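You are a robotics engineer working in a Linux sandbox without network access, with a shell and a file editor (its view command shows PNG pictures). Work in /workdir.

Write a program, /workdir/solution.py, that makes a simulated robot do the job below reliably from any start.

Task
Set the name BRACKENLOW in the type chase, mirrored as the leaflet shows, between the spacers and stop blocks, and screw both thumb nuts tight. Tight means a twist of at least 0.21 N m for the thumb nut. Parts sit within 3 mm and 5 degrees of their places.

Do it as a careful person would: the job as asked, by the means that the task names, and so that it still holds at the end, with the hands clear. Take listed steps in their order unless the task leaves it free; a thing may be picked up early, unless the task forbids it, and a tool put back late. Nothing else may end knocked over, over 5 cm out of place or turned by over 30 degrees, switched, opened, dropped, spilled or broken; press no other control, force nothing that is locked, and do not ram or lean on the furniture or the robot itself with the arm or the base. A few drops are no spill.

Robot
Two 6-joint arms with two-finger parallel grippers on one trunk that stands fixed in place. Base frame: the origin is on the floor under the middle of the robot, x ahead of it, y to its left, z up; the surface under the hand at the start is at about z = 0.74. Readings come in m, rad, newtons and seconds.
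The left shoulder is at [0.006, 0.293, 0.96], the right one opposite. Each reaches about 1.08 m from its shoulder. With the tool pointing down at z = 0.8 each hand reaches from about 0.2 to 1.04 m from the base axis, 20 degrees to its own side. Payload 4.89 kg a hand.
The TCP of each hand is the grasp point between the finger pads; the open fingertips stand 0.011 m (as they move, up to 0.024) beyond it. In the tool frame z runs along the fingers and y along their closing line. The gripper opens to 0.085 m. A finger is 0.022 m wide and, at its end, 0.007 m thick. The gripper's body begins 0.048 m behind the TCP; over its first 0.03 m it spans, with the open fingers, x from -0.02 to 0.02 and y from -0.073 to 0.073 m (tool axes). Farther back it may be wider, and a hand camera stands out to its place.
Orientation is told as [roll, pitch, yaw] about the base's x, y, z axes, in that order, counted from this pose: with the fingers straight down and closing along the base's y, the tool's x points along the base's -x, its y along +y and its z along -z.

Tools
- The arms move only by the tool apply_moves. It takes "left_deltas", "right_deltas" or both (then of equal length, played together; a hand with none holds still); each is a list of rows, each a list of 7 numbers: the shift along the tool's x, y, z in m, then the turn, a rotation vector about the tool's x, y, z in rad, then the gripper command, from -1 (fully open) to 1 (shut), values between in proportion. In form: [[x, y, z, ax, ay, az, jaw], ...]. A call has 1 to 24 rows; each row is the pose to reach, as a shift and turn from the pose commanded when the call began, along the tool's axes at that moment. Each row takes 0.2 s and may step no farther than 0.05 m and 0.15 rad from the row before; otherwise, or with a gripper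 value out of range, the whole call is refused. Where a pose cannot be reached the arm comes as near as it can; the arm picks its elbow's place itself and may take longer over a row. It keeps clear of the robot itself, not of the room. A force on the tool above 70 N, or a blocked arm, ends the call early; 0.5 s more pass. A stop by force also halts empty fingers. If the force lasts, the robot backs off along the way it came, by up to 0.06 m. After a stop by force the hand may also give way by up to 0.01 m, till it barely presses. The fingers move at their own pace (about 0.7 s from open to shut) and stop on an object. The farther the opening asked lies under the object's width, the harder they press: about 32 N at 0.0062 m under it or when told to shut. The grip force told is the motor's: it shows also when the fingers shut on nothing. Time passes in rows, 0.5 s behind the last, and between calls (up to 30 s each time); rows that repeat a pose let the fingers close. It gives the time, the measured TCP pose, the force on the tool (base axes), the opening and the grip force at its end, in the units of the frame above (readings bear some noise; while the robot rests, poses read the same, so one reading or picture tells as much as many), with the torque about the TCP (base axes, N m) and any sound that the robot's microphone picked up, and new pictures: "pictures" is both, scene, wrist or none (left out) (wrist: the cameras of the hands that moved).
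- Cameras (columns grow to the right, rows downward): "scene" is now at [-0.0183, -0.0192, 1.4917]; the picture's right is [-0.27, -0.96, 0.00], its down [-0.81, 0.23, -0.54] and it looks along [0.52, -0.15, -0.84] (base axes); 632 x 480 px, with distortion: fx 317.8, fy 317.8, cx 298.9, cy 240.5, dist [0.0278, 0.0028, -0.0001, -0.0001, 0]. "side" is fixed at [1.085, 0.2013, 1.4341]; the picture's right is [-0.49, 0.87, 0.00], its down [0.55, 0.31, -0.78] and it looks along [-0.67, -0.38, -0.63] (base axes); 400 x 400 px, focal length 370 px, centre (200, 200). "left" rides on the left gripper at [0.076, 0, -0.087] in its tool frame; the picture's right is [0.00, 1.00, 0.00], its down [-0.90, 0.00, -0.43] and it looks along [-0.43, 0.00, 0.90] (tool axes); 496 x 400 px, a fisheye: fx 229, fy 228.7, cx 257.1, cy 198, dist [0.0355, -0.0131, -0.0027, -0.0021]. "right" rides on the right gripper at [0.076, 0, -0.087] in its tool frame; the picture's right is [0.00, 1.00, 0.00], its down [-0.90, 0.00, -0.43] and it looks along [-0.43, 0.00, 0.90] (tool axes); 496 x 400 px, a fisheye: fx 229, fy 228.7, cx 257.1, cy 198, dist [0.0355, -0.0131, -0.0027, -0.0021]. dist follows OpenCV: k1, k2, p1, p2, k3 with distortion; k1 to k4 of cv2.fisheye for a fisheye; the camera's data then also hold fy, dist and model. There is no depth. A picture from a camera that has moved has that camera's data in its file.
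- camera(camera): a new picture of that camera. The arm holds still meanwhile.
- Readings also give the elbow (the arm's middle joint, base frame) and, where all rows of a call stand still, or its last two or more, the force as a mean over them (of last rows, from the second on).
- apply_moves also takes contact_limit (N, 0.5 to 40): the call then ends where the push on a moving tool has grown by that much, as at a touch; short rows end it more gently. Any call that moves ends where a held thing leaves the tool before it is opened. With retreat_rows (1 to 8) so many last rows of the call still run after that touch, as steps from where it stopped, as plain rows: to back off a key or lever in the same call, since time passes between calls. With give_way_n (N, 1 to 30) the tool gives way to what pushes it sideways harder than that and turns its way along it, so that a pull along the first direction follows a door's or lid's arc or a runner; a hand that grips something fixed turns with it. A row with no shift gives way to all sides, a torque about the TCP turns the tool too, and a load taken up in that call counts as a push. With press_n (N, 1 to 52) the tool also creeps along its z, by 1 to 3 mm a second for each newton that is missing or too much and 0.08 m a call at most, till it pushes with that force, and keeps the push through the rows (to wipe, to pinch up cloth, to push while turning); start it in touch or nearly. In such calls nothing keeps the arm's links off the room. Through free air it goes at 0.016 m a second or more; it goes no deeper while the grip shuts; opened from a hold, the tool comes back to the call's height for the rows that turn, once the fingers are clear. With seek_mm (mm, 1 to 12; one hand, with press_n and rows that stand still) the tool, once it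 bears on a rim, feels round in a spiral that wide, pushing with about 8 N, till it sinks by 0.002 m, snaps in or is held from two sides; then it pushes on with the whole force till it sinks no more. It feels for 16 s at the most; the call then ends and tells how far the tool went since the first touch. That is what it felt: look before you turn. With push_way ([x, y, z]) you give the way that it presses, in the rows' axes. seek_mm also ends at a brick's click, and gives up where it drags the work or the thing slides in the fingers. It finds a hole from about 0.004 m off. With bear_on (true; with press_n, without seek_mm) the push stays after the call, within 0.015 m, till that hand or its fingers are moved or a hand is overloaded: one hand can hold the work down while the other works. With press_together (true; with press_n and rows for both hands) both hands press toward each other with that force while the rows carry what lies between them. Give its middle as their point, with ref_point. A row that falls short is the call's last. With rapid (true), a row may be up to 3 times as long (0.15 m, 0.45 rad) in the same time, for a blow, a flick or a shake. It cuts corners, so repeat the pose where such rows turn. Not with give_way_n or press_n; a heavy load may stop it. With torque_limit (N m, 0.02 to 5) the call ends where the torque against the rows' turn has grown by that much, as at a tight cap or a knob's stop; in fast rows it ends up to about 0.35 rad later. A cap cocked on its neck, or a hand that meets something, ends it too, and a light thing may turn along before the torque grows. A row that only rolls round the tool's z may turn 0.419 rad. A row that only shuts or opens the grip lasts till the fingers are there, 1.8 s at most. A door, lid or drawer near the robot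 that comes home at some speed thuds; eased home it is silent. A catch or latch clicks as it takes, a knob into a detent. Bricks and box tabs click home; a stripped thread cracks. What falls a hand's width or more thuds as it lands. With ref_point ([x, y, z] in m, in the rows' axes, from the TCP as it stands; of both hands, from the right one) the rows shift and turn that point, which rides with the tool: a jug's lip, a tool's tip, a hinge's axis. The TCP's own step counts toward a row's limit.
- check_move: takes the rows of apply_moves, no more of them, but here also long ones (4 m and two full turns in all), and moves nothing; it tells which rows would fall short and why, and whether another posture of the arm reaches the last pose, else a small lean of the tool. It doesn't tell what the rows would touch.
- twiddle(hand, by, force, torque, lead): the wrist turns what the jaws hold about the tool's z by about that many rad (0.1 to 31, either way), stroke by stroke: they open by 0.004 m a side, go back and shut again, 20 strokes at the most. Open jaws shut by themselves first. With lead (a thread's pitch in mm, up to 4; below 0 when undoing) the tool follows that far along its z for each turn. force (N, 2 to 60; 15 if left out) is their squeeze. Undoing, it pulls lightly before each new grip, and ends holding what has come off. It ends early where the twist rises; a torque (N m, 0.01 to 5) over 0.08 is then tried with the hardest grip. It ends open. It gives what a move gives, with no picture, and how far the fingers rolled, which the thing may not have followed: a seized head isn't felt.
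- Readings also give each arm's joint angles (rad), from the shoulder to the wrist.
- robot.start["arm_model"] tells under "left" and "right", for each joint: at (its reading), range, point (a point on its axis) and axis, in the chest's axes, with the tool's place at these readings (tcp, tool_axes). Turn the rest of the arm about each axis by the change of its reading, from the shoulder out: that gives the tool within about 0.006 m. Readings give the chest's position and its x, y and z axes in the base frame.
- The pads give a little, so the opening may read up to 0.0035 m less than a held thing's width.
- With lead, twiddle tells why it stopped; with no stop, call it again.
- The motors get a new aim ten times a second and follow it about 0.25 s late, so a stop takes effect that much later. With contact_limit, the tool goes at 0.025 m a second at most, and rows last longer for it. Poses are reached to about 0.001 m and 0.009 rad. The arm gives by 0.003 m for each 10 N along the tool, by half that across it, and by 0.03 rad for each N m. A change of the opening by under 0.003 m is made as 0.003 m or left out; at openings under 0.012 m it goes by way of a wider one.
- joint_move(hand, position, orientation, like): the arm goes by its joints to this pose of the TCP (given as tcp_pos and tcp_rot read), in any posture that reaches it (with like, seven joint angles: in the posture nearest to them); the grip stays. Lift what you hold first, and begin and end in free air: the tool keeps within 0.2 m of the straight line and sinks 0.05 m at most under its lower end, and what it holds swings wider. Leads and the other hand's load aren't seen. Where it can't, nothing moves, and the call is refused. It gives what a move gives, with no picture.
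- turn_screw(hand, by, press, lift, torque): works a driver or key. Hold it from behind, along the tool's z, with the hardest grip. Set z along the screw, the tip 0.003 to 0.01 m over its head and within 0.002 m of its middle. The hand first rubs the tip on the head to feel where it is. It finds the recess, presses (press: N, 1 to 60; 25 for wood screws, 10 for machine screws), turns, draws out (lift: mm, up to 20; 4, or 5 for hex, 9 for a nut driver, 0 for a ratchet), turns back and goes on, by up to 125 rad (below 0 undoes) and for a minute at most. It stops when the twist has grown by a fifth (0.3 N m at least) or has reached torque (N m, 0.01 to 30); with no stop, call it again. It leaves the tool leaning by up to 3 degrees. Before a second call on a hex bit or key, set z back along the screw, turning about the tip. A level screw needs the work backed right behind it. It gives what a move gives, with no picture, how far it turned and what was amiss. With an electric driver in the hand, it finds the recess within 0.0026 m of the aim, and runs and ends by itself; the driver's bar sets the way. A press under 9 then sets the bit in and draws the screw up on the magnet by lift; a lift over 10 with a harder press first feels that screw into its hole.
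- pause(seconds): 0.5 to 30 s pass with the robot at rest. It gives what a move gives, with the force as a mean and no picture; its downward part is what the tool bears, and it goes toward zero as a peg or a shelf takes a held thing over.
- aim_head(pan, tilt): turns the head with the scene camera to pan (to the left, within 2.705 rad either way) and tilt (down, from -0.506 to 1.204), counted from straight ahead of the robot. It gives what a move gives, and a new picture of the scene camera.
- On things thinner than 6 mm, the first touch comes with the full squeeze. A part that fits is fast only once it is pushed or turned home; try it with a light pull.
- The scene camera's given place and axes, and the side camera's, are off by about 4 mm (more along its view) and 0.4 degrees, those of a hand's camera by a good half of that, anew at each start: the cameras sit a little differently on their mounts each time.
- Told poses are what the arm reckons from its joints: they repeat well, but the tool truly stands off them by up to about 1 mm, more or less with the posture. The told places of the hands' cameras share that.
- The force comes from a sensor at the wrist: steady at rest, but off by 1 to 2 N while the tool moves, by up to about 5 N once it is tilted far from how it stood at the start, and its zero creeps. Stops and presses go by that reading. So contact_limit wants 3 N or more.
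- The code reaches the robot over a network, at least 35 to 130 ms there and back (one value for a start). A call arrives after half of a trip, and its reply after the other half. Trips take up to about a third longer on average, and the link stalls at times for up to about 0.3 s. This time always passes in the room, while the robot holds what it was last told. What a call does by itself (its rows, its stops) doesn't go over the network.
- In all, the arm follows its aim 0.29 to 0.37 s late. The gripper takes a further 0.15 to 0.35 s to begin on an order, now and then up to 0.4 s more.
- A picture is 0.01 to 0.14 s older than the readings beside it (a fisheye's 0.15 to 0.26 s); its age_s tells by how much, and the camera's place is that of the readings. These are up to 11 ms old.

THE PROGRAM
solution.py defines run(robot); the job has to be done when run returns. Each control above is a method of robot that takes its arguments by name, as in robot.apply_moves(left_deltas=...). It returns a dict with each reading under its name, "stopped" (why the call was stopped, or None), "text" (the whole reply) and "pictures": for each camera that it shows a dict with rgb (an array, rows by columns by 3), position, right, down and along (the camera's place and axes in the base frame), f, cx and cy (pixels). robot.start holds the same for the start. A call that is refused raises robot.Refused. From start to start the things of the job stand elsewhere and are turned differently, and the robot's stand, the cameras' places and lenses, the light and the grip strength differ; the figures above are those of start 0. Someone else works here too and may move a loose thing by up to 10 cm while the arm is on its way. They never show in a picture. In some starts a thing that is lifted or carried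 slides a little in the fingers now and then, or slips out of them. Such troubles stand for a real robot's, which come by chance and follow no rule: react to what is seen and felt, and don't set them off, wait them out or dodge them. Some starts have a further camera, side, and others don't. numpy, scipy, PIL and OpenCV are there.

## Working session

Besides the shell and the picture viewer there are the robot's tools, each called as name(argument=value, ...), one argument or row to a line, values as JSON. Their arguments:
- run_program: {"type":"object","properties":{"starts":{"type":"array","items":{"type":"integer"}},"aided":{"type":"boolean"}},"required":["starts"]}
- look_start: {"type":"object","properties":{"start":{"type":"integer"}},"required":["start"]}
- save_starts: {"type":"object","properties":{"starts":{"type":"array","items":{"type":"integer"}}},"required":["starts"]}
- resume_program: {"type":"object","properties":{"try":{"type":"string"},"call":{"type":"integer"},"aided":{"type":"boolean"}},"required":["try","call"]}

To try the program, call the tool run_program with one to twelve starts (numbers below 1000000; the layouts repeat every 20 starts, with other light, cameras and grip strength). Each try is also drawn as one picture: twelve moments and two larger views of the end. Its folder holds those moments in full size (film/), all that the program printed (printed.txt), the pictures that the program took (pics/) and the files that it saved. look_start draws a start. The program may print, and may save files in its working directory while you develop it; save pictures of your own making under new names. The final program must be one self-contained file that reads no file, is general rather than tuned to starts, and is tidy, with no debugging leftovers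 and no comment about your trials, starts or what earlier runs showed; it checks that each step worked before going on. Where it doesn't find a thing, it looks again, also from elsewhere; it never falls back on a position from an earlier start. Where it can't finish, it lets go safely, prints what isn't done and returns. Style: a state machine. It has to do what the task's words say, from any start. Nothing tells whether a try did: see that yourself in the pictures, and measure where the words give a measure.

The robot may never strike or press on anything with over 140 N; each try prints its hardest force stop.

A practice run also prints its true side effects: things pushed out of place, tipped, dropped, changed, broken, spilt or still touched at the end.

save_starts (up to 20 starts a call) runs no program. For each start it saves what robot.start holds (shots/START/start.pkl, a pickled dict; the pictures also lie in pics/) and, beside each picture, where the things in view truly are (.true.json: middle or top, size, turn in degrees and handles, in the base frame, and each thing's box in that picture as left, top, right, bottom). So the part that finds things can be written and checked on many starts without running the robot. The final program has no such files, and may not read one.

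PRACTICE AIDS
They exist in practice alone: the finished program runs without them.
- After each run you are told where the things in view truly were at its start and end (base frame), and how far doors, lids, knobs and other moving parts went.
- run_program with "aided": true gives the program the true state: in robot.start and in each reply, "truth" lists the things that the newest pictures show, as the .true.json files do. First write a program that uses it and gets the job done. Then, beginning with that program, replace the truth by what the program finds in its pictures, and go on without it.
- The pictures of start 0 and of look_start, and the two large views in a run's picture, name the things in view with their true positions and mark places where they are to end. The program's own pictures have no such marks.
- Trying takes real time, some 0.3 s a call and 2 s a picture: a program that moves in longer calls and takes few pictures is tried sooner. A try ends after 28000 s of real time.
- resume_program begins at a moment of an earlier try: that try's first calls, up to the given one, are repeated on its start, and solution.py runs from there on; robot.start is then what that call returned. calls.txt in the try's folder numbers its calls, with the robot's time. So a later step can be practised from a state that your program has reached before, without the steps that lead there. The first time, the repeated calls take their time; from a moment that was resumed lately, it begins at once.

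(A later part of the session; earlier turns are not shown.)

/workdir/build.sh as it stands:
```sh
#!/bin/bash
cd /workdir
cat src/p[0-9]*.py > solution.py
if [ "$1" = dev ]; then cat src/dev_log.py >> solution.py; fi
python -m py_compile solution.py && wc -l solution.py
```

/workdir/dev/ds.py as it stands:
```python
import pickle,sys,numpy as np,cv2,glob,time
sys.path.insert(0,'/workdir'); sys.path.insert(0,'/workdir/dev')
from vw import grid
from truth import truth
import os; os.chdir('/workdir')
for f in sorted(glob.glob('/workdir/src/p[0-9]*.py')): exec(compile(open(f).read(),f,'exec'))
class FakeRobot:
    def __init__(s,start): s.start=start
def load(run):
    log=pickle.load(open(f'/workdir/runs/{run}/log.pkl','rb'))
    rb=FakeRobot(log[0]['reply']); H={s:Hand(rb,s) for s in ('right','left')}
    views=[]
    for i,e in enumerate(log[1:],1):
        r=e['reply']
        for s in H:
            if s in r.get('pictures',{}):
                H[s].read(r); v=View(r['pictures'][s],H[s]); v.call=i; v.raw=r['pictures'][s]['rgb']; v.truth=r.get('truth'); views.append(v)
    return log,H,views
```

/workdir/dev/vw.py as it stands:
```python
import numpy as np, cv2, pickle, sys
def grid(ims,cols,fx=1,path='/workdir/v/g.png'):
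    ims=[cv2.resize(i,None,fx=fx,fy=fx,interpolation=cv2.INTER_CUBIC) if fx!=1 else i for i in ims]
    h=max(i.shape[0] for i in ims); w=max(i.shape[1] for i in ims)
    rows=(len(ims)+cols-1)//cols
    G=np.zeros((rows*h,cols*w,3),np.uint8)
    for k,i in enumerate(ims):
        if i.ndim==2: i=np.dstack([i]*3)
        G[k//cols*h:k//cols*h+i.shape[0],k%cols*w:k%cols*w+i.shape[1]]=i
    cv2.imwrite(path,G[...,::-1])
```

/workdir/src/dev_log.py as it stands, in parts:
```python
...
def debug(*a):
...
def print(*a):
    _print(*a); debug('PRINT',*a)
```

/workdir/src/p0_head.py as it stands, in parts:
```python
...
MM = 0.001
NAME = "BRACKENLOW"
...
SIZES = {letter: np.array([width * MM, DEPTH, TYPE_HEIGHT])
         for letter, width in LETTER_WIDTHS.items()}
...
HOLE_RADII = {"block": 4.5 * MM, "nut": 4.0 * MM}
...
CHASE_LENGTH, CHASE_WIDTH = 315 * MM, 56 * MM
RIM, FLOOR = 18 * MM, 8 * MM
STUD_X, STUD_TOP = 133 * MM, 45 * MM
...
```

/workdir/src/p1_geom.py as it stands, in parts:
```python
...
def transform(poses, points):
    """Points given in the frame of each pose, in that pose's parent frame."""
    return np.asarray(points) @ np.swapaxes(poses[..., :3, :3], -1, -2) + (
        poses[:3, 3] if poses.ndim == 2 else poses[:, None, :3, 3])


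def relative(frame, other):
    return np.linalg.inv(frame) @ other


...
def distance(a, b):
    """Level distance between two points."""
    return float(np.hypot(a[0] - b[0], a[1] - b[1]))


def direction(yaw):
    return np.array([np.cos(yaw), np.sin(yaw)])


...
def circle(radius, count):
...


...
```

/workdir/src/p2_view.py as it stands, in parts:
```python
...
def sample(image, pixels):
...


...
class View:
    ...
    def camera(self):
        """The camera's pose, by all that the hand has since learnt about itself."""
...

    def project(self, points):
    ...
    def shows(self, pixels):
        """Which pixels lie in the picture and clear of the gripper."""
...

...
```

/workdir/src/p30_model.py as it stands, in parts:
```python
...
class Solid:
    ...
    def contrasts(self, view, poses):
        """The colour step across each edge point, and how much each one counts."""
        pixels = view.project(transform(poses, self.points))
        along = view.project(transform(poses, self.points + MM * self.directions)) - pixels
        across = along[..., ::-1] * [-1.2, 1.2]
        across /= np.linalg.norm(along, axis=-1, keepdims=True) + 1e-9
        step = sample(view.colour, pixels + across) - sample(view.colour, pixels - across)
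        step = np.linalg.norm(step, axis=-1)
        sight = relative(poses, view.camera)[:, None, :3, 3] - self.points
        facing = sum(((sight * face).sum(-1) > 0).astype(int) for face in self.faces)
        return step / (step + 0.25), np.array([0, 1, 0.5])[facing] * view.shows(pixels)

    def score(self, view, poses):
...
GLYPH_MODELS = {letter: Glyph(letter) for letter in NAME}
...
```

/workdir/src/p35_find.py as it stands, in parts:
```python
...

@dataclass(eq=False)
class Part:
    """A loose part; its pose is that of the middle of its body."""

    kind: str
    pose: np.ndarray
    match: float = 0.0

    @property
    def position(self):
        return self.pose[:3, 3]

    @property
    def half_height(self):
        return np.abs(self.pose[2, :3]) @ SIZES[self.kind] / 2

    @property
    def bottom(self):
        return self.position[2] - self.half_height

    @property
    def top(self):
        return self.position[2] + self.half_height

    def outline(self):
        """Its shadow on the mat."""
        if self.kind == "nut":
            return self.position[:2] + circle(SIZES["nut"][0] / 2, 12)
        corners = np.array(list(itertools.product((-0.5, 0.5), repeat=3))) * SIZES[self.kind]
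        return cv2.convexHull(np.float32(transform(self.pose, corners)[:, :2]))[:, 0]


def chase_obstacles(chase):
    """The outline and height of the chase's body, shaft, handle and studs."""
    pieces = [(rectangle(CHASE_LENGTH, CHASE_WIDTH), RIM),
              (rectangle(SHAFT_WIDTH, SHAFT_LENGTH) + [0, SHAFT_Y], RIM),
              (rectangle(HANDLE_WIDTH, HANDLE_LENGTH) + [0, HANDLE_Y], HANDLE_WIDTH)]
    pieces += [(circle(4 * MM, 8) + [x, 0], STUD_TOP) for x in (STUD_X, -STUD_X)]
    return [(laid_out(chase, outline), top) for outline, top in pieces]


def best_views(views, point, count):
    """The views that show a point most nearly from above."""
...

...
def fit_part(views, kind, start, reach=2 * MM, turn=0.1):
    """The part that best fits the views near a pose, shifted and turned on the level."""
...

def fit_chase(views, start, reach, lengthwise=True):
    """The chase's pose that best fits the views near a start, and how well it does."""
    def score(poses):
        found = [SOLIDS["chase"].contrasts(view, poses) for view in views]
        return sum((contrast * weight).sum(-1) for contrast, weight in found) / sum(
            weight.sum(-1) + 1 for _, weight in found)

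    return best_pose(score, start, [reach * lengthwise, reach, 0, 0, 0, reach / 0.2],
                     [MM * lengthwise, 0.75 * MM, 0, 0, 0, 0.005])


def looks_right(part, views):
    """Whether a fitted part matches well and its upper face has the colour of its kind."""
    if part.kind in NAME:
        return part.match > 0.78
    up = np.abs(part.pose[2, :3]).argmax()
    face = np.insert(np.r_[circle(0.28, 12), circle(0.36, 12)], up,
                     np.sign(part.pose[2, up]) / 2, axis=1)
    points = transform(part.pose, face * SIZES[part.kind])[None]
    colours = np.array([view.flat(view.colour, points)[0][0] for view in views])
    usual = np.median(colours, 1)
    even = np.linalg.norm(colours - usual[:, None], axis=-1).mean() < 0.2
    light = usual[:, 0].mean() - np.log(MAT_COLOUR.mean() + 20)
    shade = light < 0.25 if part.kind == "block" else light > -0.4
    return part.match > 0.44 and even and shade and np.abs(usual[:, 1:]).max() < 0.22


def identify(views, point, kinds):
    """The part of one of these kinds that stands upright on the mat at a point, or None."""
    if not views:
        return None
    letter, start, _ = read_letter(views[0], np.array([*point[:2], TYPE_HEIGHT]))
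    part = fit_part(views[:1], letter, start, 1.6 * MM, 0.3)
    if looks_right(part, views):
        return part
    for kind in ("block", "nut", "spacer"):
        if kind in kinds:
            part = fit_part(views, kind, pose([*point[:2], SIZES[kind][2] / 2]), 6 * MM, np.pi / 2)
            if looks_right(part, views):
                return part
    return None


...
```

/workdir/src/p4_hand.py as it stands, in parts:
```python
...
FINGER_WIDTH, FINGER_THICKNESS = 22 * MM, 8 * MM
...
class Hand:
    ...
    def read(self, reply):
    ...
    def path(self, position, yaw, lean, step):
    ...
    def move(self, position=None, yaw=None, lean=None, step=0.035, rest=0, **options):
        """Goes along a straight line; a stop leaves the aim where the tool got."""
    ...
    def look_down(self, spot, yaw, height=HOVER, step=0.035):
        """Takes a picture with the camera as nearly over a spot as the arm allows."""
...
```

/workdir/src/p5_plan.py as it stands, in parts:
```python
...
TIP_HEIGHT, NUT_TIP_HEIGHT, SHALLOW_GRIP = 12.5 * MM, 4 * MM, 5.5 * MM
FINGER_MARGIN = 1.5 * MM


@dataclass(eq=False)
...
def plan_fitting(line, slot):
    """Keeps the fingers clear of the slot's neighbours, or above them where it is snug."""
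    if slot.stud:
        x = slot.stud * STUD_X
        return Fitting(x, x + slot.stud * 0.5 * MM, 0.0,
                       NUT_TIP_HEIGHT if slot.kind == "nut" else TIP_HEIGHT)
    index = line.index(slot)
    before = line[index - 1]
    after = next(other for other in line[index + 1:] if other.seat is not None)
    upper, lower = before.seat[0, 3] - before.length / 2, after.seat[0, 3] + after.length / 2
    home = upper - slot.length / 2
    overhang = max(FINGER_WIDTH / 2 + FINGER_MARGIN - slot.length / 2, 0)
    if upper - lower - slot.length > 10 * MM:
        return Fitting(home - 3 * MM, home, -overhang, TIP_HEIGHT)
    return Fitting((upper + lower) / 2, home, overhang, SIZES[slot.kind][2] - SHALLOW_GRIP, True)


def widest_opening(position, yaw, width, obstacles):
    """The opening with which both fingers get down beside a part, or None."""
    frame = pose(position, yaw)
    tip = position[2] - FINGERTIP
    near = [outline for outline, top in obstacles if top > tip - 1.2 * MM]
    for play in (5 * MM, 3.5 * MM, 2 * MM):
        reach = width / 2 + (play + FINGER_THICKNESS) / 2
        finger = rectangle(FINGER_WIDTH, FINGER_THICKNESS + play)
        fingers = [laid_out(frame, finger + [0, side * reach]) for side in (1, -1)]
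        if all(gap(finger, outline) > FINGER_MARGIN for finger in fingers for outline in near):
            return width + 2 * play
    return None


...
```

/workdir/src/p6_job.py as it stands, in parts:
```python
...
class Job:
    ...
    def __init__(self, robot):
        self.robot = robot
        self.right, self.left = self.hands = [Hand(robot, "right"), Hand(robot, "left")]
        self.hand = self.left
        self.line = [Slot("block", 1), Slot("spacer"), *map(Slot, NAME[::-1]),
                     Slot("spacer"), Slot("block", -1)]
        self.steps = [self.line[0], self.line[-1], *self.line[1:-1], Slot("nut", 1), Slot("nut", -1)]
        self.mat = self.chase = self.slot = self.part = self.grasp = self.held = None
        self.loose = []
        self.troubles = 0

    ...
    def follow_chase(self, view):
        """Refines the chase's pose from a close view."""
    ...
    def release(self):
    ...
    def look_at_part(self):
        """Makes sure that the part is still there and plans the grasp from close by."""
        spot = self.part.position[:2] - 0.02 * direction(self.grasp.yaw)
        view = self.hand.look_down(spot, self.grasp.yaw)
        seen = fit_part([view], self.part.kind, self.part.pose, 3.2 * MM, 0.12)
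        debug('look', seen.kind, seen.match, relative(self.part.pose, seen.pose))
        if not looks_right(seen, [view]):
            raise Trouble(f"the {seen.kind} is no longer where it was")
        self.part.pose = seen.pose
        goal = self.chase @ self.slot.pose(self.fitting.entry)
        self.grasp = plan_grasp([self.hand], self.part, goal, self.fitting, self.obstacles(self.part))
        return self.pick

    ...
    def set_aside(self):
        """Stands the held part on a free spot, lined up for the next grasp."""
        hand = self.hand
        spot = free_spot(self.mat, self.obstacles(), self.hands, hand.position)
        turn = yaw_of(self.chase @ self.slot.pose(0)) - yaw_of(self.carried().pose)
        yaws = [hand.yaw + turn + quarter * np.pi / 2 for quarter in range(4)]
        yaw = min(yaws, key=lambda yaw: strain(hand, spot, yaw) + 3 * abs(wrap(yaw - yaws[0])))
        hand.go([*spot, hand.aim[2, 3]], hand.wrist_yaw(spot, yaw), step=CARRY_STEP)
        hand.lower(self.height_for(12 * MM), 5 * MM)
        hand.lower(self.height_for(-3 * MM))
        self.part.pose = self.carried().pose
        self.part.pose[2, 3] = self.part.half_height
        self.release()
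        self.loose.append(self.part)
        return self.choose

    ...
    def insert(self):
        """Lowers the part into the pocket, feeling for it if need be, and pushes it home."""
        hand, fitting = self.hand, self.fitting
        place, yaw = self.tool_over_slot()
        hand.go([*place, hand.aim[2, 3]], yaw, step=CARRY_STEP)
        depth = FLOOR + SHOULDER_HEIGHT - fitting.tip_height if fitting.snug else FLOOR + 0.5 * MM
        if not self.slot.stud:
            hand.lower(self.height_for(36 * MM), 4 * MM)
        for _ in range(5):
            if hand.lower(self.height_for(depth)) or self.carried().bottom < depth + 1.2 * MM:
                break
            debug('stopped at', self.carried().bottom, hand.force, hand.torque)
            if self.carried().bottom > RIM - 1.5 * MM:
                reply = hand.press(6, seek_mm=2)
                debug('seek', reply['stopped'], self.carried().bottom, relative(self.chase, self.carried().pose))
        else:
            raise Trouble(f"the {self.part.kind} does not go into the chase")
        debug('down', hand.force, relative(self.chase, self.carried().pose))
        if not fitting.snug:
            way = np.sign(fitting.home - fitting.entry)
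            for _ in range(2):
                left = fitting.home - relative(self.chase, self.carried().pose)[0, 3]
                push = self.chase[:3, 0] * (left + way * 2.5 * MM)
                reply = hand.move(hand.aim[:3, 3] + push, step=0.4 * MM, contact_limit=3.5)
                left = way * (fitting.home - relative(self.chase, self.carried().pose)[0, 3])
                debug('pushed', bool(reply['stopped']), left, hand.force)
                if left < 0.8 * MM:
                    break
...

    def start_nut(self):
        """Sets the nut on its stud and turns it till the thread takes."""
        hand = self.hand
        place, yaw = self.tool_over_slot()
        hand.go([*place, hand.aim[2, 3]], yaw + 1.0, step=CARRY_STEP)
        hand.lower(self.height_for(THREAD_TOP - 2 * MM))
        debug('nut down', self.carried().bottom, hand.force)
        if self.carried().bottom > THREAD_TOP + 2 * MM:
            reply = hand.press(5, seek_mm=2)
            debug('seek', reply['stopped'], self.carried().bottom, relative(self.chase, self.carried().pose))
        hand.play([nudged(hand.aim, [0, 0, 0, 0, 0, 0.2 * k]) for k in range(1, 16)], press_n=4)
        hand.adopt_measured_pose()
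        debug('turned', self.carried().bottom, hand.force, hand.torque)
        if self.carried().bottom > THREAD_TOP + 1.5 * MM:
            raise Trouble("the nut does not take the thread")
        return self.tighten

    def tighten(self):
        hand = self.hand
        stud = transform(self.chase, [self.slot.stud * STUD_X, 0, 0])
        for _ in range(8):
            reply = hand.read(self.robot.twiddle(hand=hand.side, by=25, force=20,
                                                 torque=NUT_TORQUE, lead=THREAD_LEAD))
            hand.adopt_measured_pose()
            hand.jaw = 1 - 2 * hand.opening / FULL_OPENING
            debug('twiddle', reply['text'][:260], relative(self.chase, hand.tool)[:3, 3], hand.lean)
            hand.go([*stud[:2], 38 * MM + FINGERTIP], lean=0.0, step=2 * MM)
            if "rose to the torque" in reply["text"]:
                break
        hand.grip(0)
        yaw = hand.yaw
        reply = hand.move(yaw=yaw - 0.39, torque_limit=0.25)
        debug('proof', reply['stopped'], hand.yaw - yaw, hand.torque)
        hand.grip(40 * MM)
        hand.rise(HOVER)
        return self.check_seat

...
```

View /workdir/v/g.png

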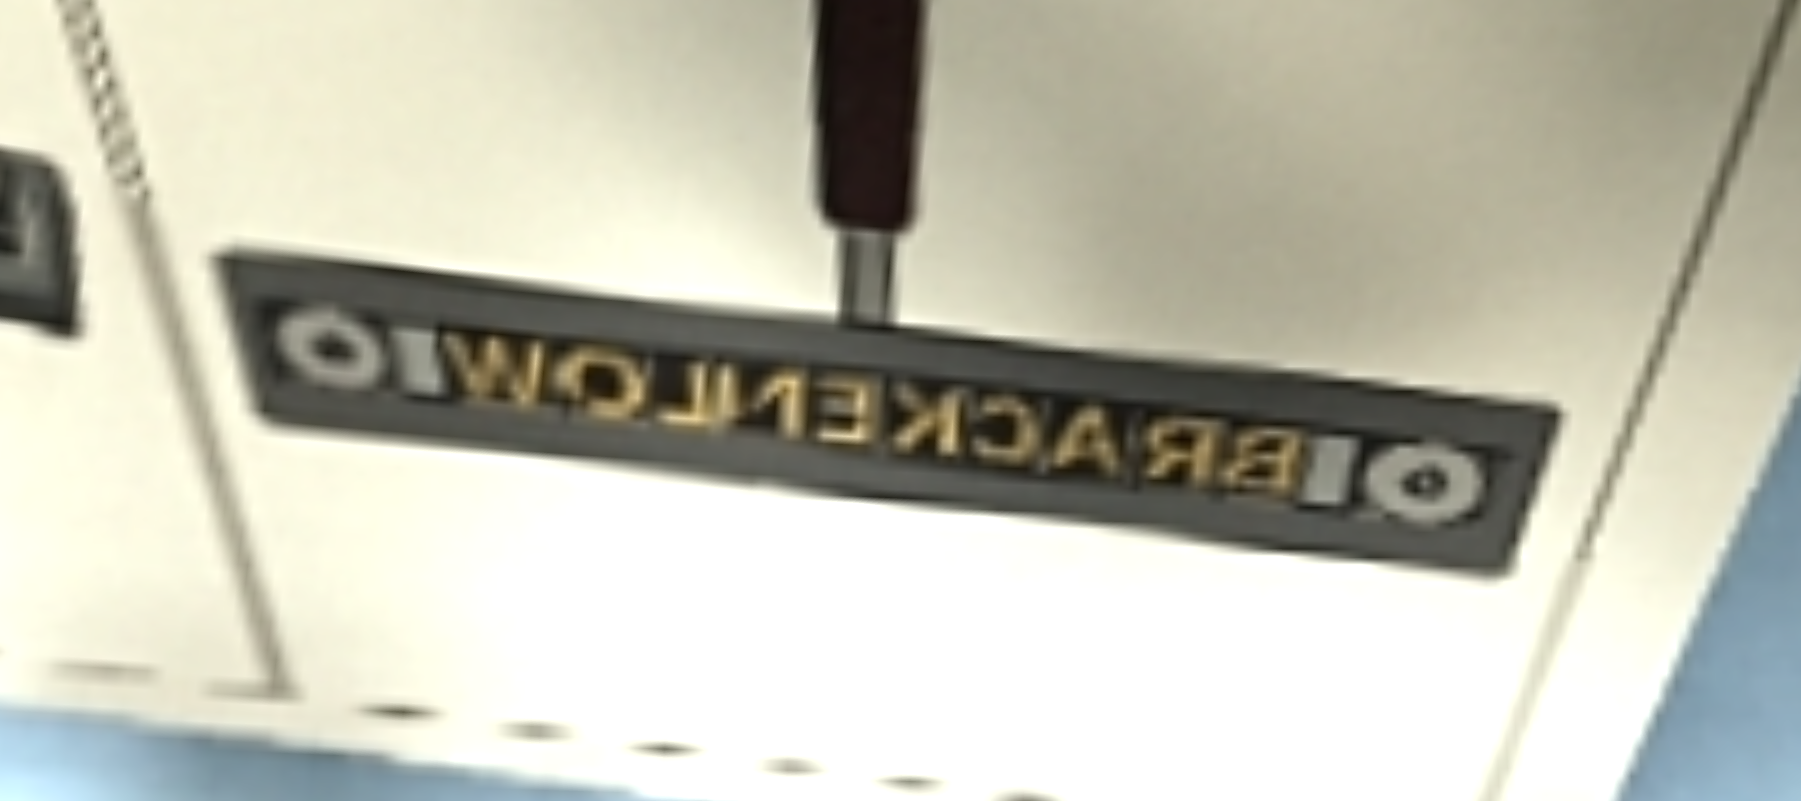

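```bash
cd /workdir/dev; cat > t8.py <<'E'
from ds import *
im=np.load('/tmp/leaf.npy')
# chase frame: W at +x (left in picture), handle -y (up)
src=np.float32([[212,245],[1563,408],[1510,578],[260,420]]); dst=np.float32([[157.5,-28],[-157.5,-28],[-157.5,28],[157.5,28]])
Hm=cv2.getPerspectiveTransform(dst,src)
xs,ys=np.meshgrid(np.arange(-170,170,.2),np.arange(-50,35,.2))
px=cv2.perspectiveTransform(np.dstack([xs,ys]).astype(np.float32),Hm)
R=sample(im,px); gold=R[...,0]-R[...,2]; lum=R[...,2]
def at(img,x,y): return sample(img,np.dstack([(x+170)/.2,(y+50)/.2]))
def best(fn,x0):
    return max(((fn(x,y),x,y) for x in np.arange(x0-4,x0+4,.1) for y in np.arange(-2,2.1,.4)))
ring=np.r_[circle(7,24),circle(11,24)]; out=circle(16,48)
nuts=[best(lambda x,y:at(lum,ring[None,:,0]+x,ring[None,:,1]+y).mean()-at(lum,out[None,:,0]+x,out[None,:,1]+y).mean(),x0)[1] for x0 in (133,-133)]
prof=at(lum,*np.meshgrid(np.arange(-15,15,.2),np.arange(-45,-32,1.))).mean(0); w=np.clip(prof.max()*.9-prof,0,None); mid=(w*np.arange(-15,15,.2)).sum()/w.sum()
print('nuts',nuts,'handle',mid)
fix=np.poly1d(np.polyfit([nuts[0],mid,nuts[1]],[133,0,-133],2))
g=4.5/13; x=117; nom={}
for i,k in enumerate(['spacer',*NAME[::-1],'spacer']):
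    w=SIZES[k][0]*1e3; c=x-g-w/2; x-=g+w
    if k=='spacer':
        yy=np.arange(-8,9.)[None]
        f=lambda X,Y:sum(s*at(lum,yy*0+X+d,yy).mean() for d,s in ((-3.5,1),(3.5,1),(-8,-1),(8,-1)))
    else:
        G=GLYPH_MODELS[k]; p=-G.points[None,:,:2]*1e3
        f=lambda X,Y:np.corrcoef(at(gold,p[...,0]+X,p[...,1]+Y)[0],G.values)[0,1]
    s,X,Y=best(f,c); print(k,round(c,1),round(fix(X),1),round(fix(X)-c,1),round(s,2))
E
python t8.py
```

```text
nuts [np.float64(134.0999999999997), np.float64(-131.20000000000033)] handle 1.4252707385918568
spacer 110.7 110.9 0.2 95.63
W 90.4 90.4 0.0 0.7
O 64.3 64.8 0.4 0.77
L 44.5 45.4 0.9 0.75
N 25.1 25.7 0.5 0.76
E 5.1 5.4 0.3 0.55
K -14.0 -13.9 0.1 0.73
C -33.8 -33.7 0.1 0.71
A -54.0 -53.4 0.6 0.78
R -75.1 -75.2 -0.1 0.68
B -94.9 -95.0 -0.2 0.63
spacer -110.7 -110.7 -0.0 91.17
```

```bash
cd /workdir; cd dev; python - <<'E'
from ds import *
log,H,V=load('010_start0')
for i in (268,270,272,309):
    t=log[i]['reply']['text']; print(i,log[i]['reply']['stopped'],'|',[l for l in t.split('\n') if not l.startswith(('left_','right_','chest','head','clock'))])
print(log[275]['reply'].keys())
grid([v.raw[140:330,160:350] for v in V if v.call in (34,79,94,109,124,140,155,170,186,201,218,235,250,264,301)],5,2)
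E
```

```text
268 None | ['fingers rolled: 16.232', 'strokes: 6']
270 None | ['fingers rolled: 15.708', 'strokes: 6']
272 the twist at the wrist rose to the torque asked for | ['fingers rolled: 2.513', 'strokes: 3', 'stopped: the twist at the wrist rose to the torque asked for']
309 the twist at the wrist rose to the torque asked for | ['fingers rolled: 2.531', 'strokes: 3', 'stopped: the twist at the wrist rose to the torque asked for']
dict_keys(['stopped', 'text', 'clock', 'left_tcp_pos', 'left_tcp_rot', 'left_ft_force', 'left_wrist_torque', 'left_grip_width', 'left_grip_force', 'left_joint angles', 'left_elbow', 'right_tcp_pos', 'right_tcp_rot', 'right_ft_force', 'right_wrist_torque', 'right_grip_width', 'right_grip_force', 'right_joint angles', 'right_elbow', "right joints allow a turn about the tool's z of", 'chest position', 'chest axes', 'head pan, tilt', 'stopped in row 2 (right hand)', 'truth', 'pictures'])
```

View /workdir/v/g.png

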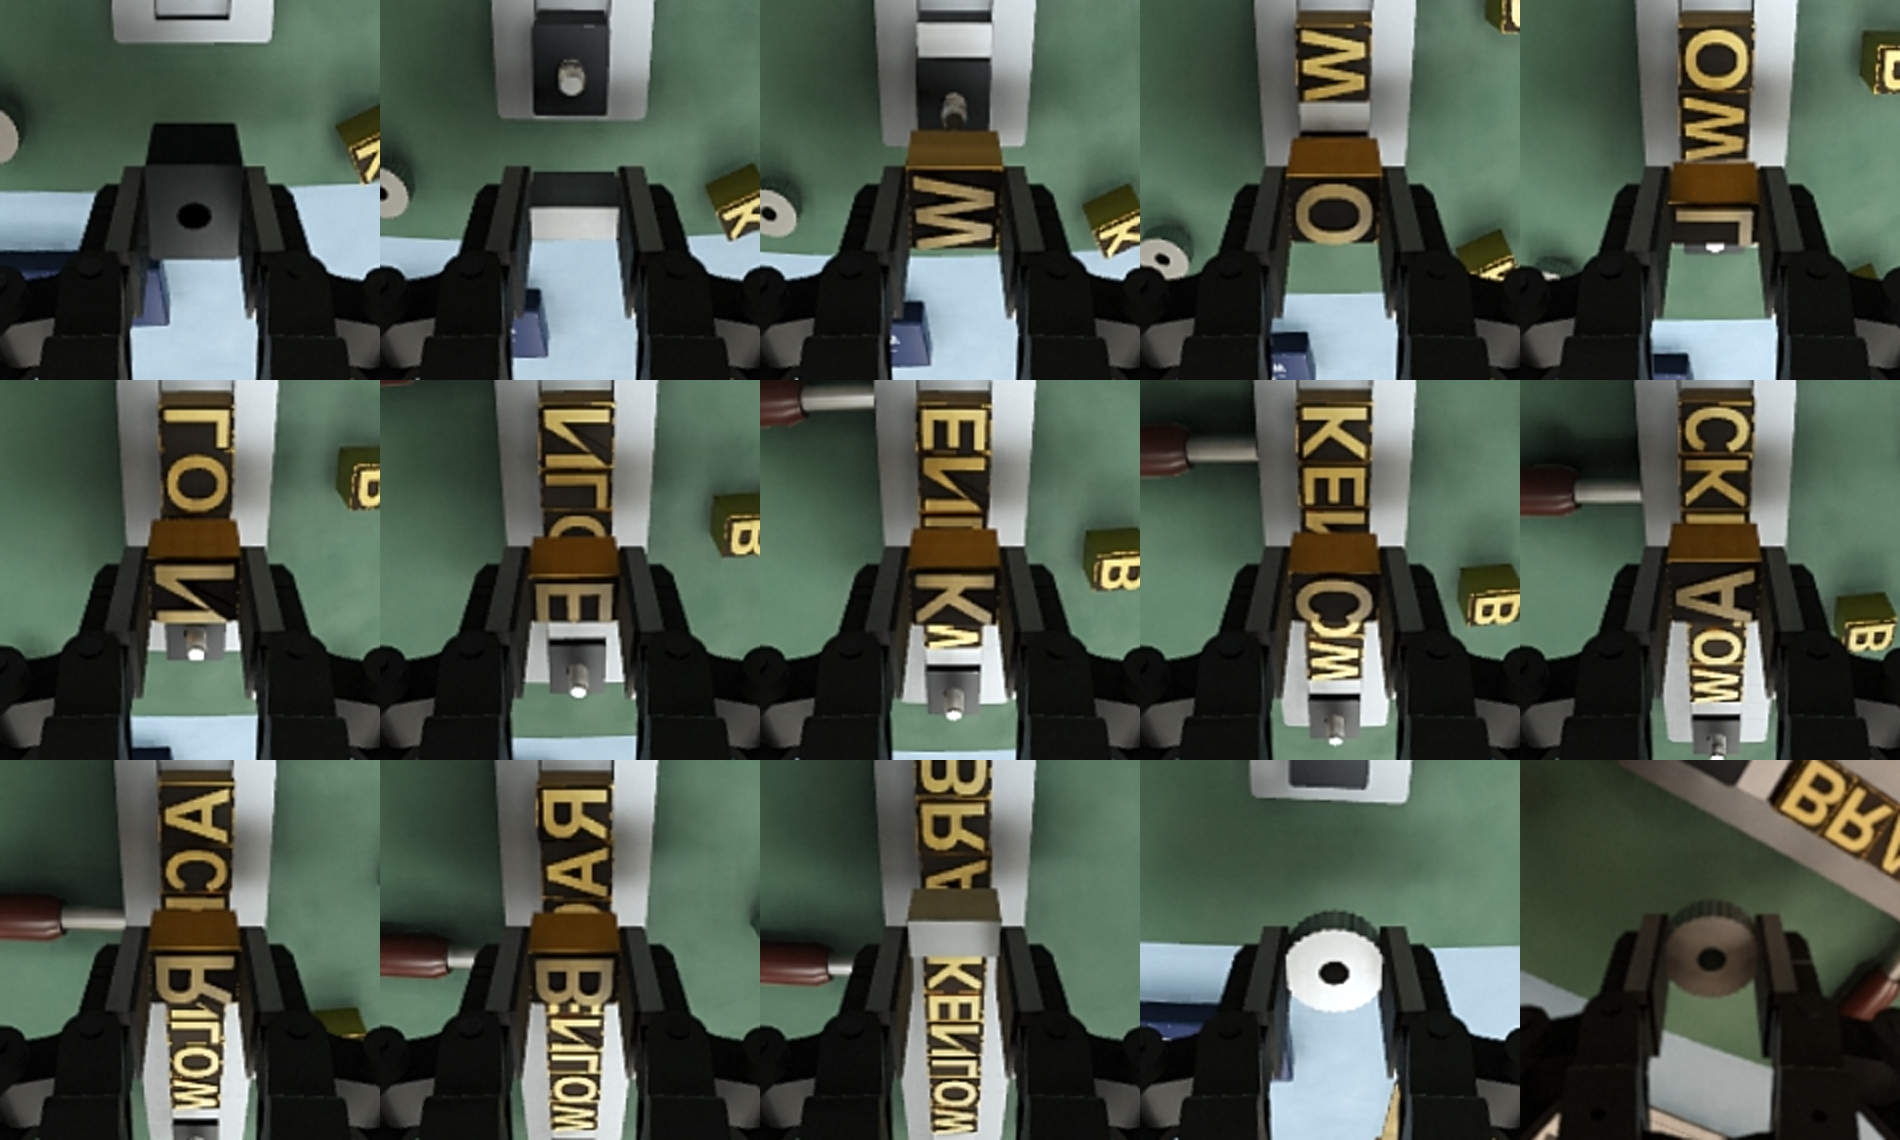

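```bash
cd /workdir; python - <<'E'
s=open('src/p5_plan.py').read()
a=s.index('@dataclass(eq=False)\nclass Slot'); b=s.index('@dataclass\nclass Grasp')
s=s[:a]+'''@dataclass(eq=False)
class Slot:
    """A place at x along the chase; seat is the pose in which its part was last seen there."""

    kind: str
    x: float
    seat: np.ndarray = None

    @property
    def on_stud(self):
        return self.kind in HOLE_RADII

    def pose(self, x=None):
        bottom = FLOOR + (SIZES["block"][2] if self.kind == "nut" else 0)
        return pose([self.x if x is None else x, 0, bottom + SIZES[self.kind][2] / 2],
                    np.pi * (self.kind in NAME))

    def face(self, side):
        return self.seat[0, 3] + side * SIZES[self.kind][0] / 2


def lay_out_line():
    """The slots from the W's end to the B's, with the slack shared evenly."""
    kinds = ["block", "spacer", *NAME[::-1], "spacer", "block"]
    lengths = np.array([SIZES[kind][0] for kind in kinds])
    pitches = (lengths[1:] + lengths[:-1]) / 2
    pitches += (2 * STUD_X - pitches.sum()) / len(pitches)
    return [Slot(kind, STUD_X - x) for kind, x in zip(kinds, np.r_[0, pitches.cumsum()])]


@dataclass
class Fitting:
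    """How a part goes into its slot: lowered at entry, then slid along to home."""

    entry: float
    home: float
    finger_shift: float
    tip_height: float
    snug: bool = False


'''+s[b:]
a=s.index('    if slot.stud:'); b=s.index('def widest_opening')
s=s[:a]+'''    if slot.on_stud:
        return Fitting(slot.x, slot.x, 0.0, NUT_TIP_HEIGHT if slot.kind == "nut" else TIP_HEIGHT)
    index = line.index(slot)
    length, _, height = SIZES[slot.kind]
    upper = line[index - 1].face(-1)
    lower = next(other for other in line[index + 1:] if other.seat is not None).face(1)
    overhang = max(FINGER_WIDTH / 2 + FINGER_MARGIN - length / 2, 0)
    if upper - lower - length < 10 * MM:
        middle = (upper + lower) / 2
        return Fitting(middle, middle, overhang, height - SHALLOW_GRIP, snug=True)
    home = slot.x + ROOM_FOR_LAST * index / (len(line) - 3)
    return Fitting(min(home, upper - length / 2) - 3 * MM, home, -overhang, TIP_HEIGHT)


'''+s[b:]
s=s.replace("FINGER_MARGIN = 1.5 * MM\n","FINGER_MARGIN = 1.5 * MM\nROOM_FOR_LAST = 1.0 * MM\n")
open('src/p5_plan.py','w').write(s)

s=open('src/p30_model.py').read()
s=s.replace('''        pixels = view.project(transform(poses, self.points))
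        along''','''        points = transform(poses, self.points)
        pixels = view.project(points)
        along''')
s=s.replace('''        return step / (step + 0.25), np.array([0, 1, 0.5])[facing] * view.shows(pixels)
''','''        heights = points[..., 2]
        sunk = (heights < RIM) & (heights.min(-1, keepdims=True) > FLOOR / 2)
        return step / (step + 0.25), np.array([0, 1, 0.5])[facing] * (view.shows(pixels) & ~sunk)
''')
open('src/p30_model.py','w').write(s)

s=open('src/p35_find.py').read()
s=s.replace('''def fit_chase(views, start, reach, lengthwise=True):
    """The chase's pose that best fits the views near a start, and how well it does."""
''','''def fit_chase(views, start, reach):
    """The chase's pose that best fits the views near a start, and how well it does."""
    ends = transform(start, [[side * CHASE_LENGTH / 2, 0, RIM] for side in (1, -1)])
    lengthwise = any(distance(view.camera[:3, 3], end) < 0.1
                     for end in ends for view in best_views(views, end, 1))

''')
s=s.replace('''    @property
    def half_height''','''    @property
    def fits(self):
        return self.match > (0.78 if self.kind in NAME else 0.44)

    @property
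    def half_height''')
s=s.replace('''    if part.kind in NAME:
        return part.match > 0.78
''','').replace("return part.match > 0.44 and even","return part.fits and even").replace('''    if looks_right(part, views):
        return part
    for kind''','''    if part.fits:
        return part
    for kind''').replace("light < 0.25","light < 0.45")
open('src/p35_find.py','w').write(s)

s=open('src/p6_job.py').read()
a=s.index('        self.line = ['); b=s.index('        self.mat = self.chase')
s=s[:a]+'''        self.line = lay_out_line()
        self.steps = [self.line[0], self.line[-1], *self.line[1:-1],
                      Slot("nut", STUD_X), Slot("nut", -STUD_X)]
'''+s[b:]
s=s.replace("if not looks_right(seen, [view]):","if not seen.fits:").replace("if not self.slot.stud:","if not self.slot.on_stud:").replace("self.slot.stud * STUD_X","self.slot.x").replace("self.slot.pose(0)","self.slot.pose()")
a=s.index('        if not fitting.snug:\n            way'); b=s.index('    def start_nut')
s=s[:a]+'''        for _ in range(3):
            left = fitting.home - relative(self.chase, hand.tool @ self.held)[0, 3]
            if fitting.home == fitting.entry or left < 0.55 * MM:
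                break
            reply = hand.move(hand.aim[:3, 3] + left * self.chase[:3, 0], step=0.6 * MM, contact_limit=4)
            debug('pushed', bool(reply['stopped']), fitting.home - relative(self.chase, hand.tool @ self.held)[0, 3], hand.force)
        self.release()
        return self.check_seat

    def check_seat(self):
        """Looks from the side, where a part that stands too high seems out of line."""
        expected = self.chase @ self.slot.pose(self.fitting.home)
        spot = expected[:2, 3] + 0.08 * self.chase[:2, 1] - 0.02 * direction(self.hand.yaw)
        view = self.hand.look_down(spot, self.hand.yaw)
        self.follow_chase(view)
        seen = fit_part([view], self.slot.kind, expected, 3.2 * MM)
        error = relative(self.chase, seen.pose) @ np.linalg.inv(self.slot.pose(self.fitting.home))
        debug('seat', seen.kind, seen.match, relative(self.chase @ pose([self.fitting.home,0,0]), seen.pose @ pose(yaw=np.pi*(seen.kind in NAME))))
        self.slot.seat = self.slot.pose(None if self.slot.on_stud else relative(self.chase, seen.pose)[0, 3])
        return self.choose

'''+s[b:]
s=s.replace("reply['text'][:260]","reply['stopped'], reply['fingers rolled']")
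open('src/p6_job.py','w').write(s)
E
./build.sh dev
cat > dev/rep.py <<'E'
import sys,re,pickle,numpy as np
sys.path.insert(0,'/workdir/dev')
W=dict(zip("BRACKENLOW",(18.9, 19.9, 21.6, 18.1, 20.8, 16.8, 22.5, 15.5, 23.5, 27.9)))
def final(run):
    log=pickle.load(open(f'/workdir/runs/{run}/log.pkl','rb'))
    return log
if __name__=='__main__':
    for run in sys.argv[2:]:
        print('==',run)
        for l in open(f'/workdir/runs/{run}/debug.txt'):
            if re.search(sys.argv[1],l): print(l.rstrip()[:200])
E
```

```text
1264 solution.py
```

run_program(
  starts=[3,8,13],
  aided=true,
)

```text
start 3: the program ran to its end; ended at 1003 s after 314 calls; force stops 0; side effects: none; picture: runs/012_start3/film.png
truly, at the start (base frame, m): type chase middle [0.441, -0.338, 0.765], turned 179.0 degrees; brass letter w middle [0.361, -0.206, 0.755], turned -144.0 degrees; brass letter o middle [0.578, -0.19, 0.755], turned -155.0 degrees; brass letter l middle [0.577, -0.143, 0.755], turned -176.0 degrees; brass letter n middle [0.362, -0.131, 0.755], turned 171.0 degrees; brass letter e middle [0.315, -0.19, 0.755], turned -177.0 degrees; brass letter k middle [0.635, -0.266, 0.755], turned -154.0 degrees; brass letter c middle [0.62, -0.145, 0.755], turned -178.0 degrees; brass letter a middle [0.264, -0.187, 0.755], turned 170.0 degrees; brass letter r middle [0.526, -0.131, 0.755], turned -38.0 degrees; brass letter b middle [0.535, -0.224, 0.755], turned -176.0 degrees; silver spacer middle [0.494, -0.196, 0.753], turned 98.0 degrees; black stop block middle [0.512, -0.345, 0.755], turned -150.0 degrees; silver spacer middle [0.45, -0.205, 0.753], turned -166.0 degrees; black stop block middle [0.393, -0.33, 0.755], turned 150.0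 degrees; thumb nut middle [0.652, -0.34, 0.75], turned 131.0 degrees
truly, at the end (base frame, m): type chase middle [0.441, -0.338, 0.765], turned 179.0 degrees; brass letter w middle [0.532, -0.287, 0.763], turned 179.0 degrees; brass letter o middle [0.506, -0.286, 0.763], turned 179.0 degrees; brass letter l middle [0.486, -0.286, 0.763], turned 179.0 degrees; brass letter n middle [0.467, -0.285, 0.763], turned 178.0 degrees; brass letter e middle [0.447, -0.285, 0.763], turned 178.0 degrees; brass letter k middle [0.428, -0.285, 0.763], turned 178.0 degrees; brass letter c middle [0.409, -0.284, 0.763], turned 179.0 degrees; brass letter a middle [0.389, -0.284, 0.763], turned 179.0 degrees; brass letter r middle [0.368, -0.283, 0.763], turned 179.0 degrees; brass letter b middle [0.348, -0.283, 0.763], turned 179.0 degrees; silver spacer middle [0.552, -0.288, 0.761], turned -1.0 degrees; black stop block middle [0.575, -0.287, 0.763], turned 179.0 degrees; silver spacer middle [0.332, -0.282, 0.761], turned 178.0 degrees; black stop block middle [0.309, -0.282, 0.763], turned 179.0 degrees; thumb nut middle [0.575, -0.288, 0.782], turned 175.0 degrees
The name is set and locked.
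cpu 18.0

start 8: the program ran to its end; ended at 718 s after 204 calls; force stops 0; side effects: sort o is still touched; picture: runs/012_start8/film.png
truly, at the start (base frame, m): type chase middle [0.445, -0.348, 0.765], turned -180.0 degrees; brass letter w middle [0.444, -0.163, 0.755], turned 160.0 degrees; brass letter o middle [0.575, -0.228, 0.755], turned 165.0 degrees; brass letter l middle [0.557, -0.145, 0.755], turned -169.0 degrees; brass letter n middle [0.353, -0.142, 0.755], turned 152.0 degrees; brass letter e middle [0.291, -0.18, 0.755], turned 160.0 degrees; brass letter k middle [0.643, -0.204, 0.755], turned -153.0 degrees; brass letter c middle [0.631, -0.133, 0.755], turned 170.0 degrees; brass letter a middle [0.255, -0.266, 0.755], turned 93.0 degrees; brass letter r middle [0.502, -0.136, 0.755], turned 172.0 degrees; brass letter b middle [0.51, -0.195, 0.755], turned 161.0 degrees; silver spacer middle [0.379, -0.197, 0.753], turned 169.0 degrees; black stop block middle [0.573, -0.343, 0.755], turned -165.0 degrees; silver spacer middle [0.336, -0.228, 0.753], turned -164.0 degrees; black stop block middle [0.337, -0.371, 0.755], turned -147.0 degrees; thumb nut middle [0.634, -0.323, 0.75], turned 172.0 degrees
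truly, at the end (base frame, m): type chase middle [0.445, -0.348, 0.765], turned -180.0 degrees; brass letter w middle [0.513, -0.295, 0.763], turned 180.0 degrees; brass letter o middle [0.499, -0.299, 0.966], turned 180.0 degrees; brass letter l middle [0.557, -0.145, 0.755], turned -169.0 degrees; brass letter n middle [0.353, -0.142, 0.755], turned 152.0 degrees; brass letter e middle [0.291, -0.18, 0.755], turned 160.0 degrees; brass letter k middle [0.643, -0.204, 0.755], turned -153.0 degrees; brass letter c middle [0.631, -0.133, 0.755], turned 170.0 degrees; brass letter a middle [0.255, -0.266, 0.755], turned 93.0 degrees; brass letter r middle [0.502, -0.136, 0.755], turned 172.0 degrees; brass letter b middle [0.51, -0.195, 0.755], turned 161.0 degrees; silver spacer middle [0.553, -0.295, 0.757], turned 111.0 degrees; black stop block middle [0.579, -0.295, 0.763], turned -180.0 degrees; silver spacer middle [0.336, -0.228, 0.753], turned -164.0 degrees; black stop block middle [0.312, -0.295, 0.763], turned 0.0 degrees; thumb nut middle [0.634, -0.323, 0.75], turned 172.0 degrees
insert: the O does not go into the chase
insert: the O does not go into the chase
survey: the right hand's move ended early: the arm fell short
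insert: the O does not go into the chase
Not done: O, L, N, E, K, C, A, R, B, spacer, nut, nut
cpu 19.6

start 13: the program ran to its end; ended at 924 s after 301 calls; force stops 0; side effects: none; picture: runs/012_start13/film.png
truly, at the start (base frame, m): type chase middle [0.453, -0.249, 0.765], turned 180.0 degrees; brass letter w middle [0.379, -0.108, 0.755], turned -174.0 degrees; brass letter o middle [0.571, -0.115, 0.755], turned 137.0 degrees; brass letter l middle [0.627, -0.086, 0.755], turned 148.0 degrees; brass letter n middle [0.433, -0.041, 0.755], turned -157.0 degrees; brass letter e middle [0.305, -0.094, 0.755], turned -160.0 degrees; brass letter k middle [0.643, -0.159, 0.755], turned -45.0 degrees; brass letter c middle [0.631, -0.027, 0.755], turned 168.0 degrees; brass letter a middle [0.364, -0.042, 0.755], turned 176.0 degrees; brass letter r middle [0.49, -0.061, 0.755], turned -175.0 degrees; brass letter b middle [0.504, -0.104, 0.755], turned 169.0 degrees; silver spacer middle [0.453, -0.101, 0.753], turned -175.0 degrees; black stop block middle [0.562, -0.263, 0.755], turned 176.0 degrees; silver spacer middle [0.419, -0.098, 0.753], turned 173.0 degrees; black stop block middle [0.408, -0.254, 0.755], turned 152.0 degrees; thumb nut middle [0.646, -0.265, 0.75], turned 177.0 degrees
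truly, at the end (base frame, m): type chase middle [0.453, -0.249, 0.765], turned 180.0 degrees; brass letter w middle [0.544, -0.196, 0.763], turned 180.0 degrees; brass letter o middle [0.518, -0.196, 0.763], turned -180.0 degrees; brass letter l middle [0.499, -0.197, 0.763], turned -180.0 degrees; brass letter n middle [0.479, -0.196, 0.763], turned 179.0 degrees; brass letter e middle [0.459, -0.195, 0.763], turned 179.0 degrees; brass letter k middle [0.44, -0.196, 0.763], turned 179.0 degrees; brass letter c middle [0.419, -0.196, 0.763], turned 179.0 degrees; brass letter a middle [0.4, -0.196, 0.763], turned 179.0 degrees; brass letter r middle [0.379, -0.195, 0.763], turned 179.0 degrees; brass letter b middle [0.359, -0.195, 0.763], turned 179.0 degrees; silver spacer middle [0.564, -0.197, 0.761], turned 180.0 degrees; black stop block middle [0.586, -0.197, 0.763], turned 180.0 degrees; silver spacer middle [0.342, -0.196, 0.761], turned 180.0 degrees; black stop block middle [0.32, -0.195, 0.763], turned 180.0 degrees; thumb nut middle [0.586, -0.197, 0.782], turned -142.0 degrees
The name is set and locked.
cpu 14.9
```

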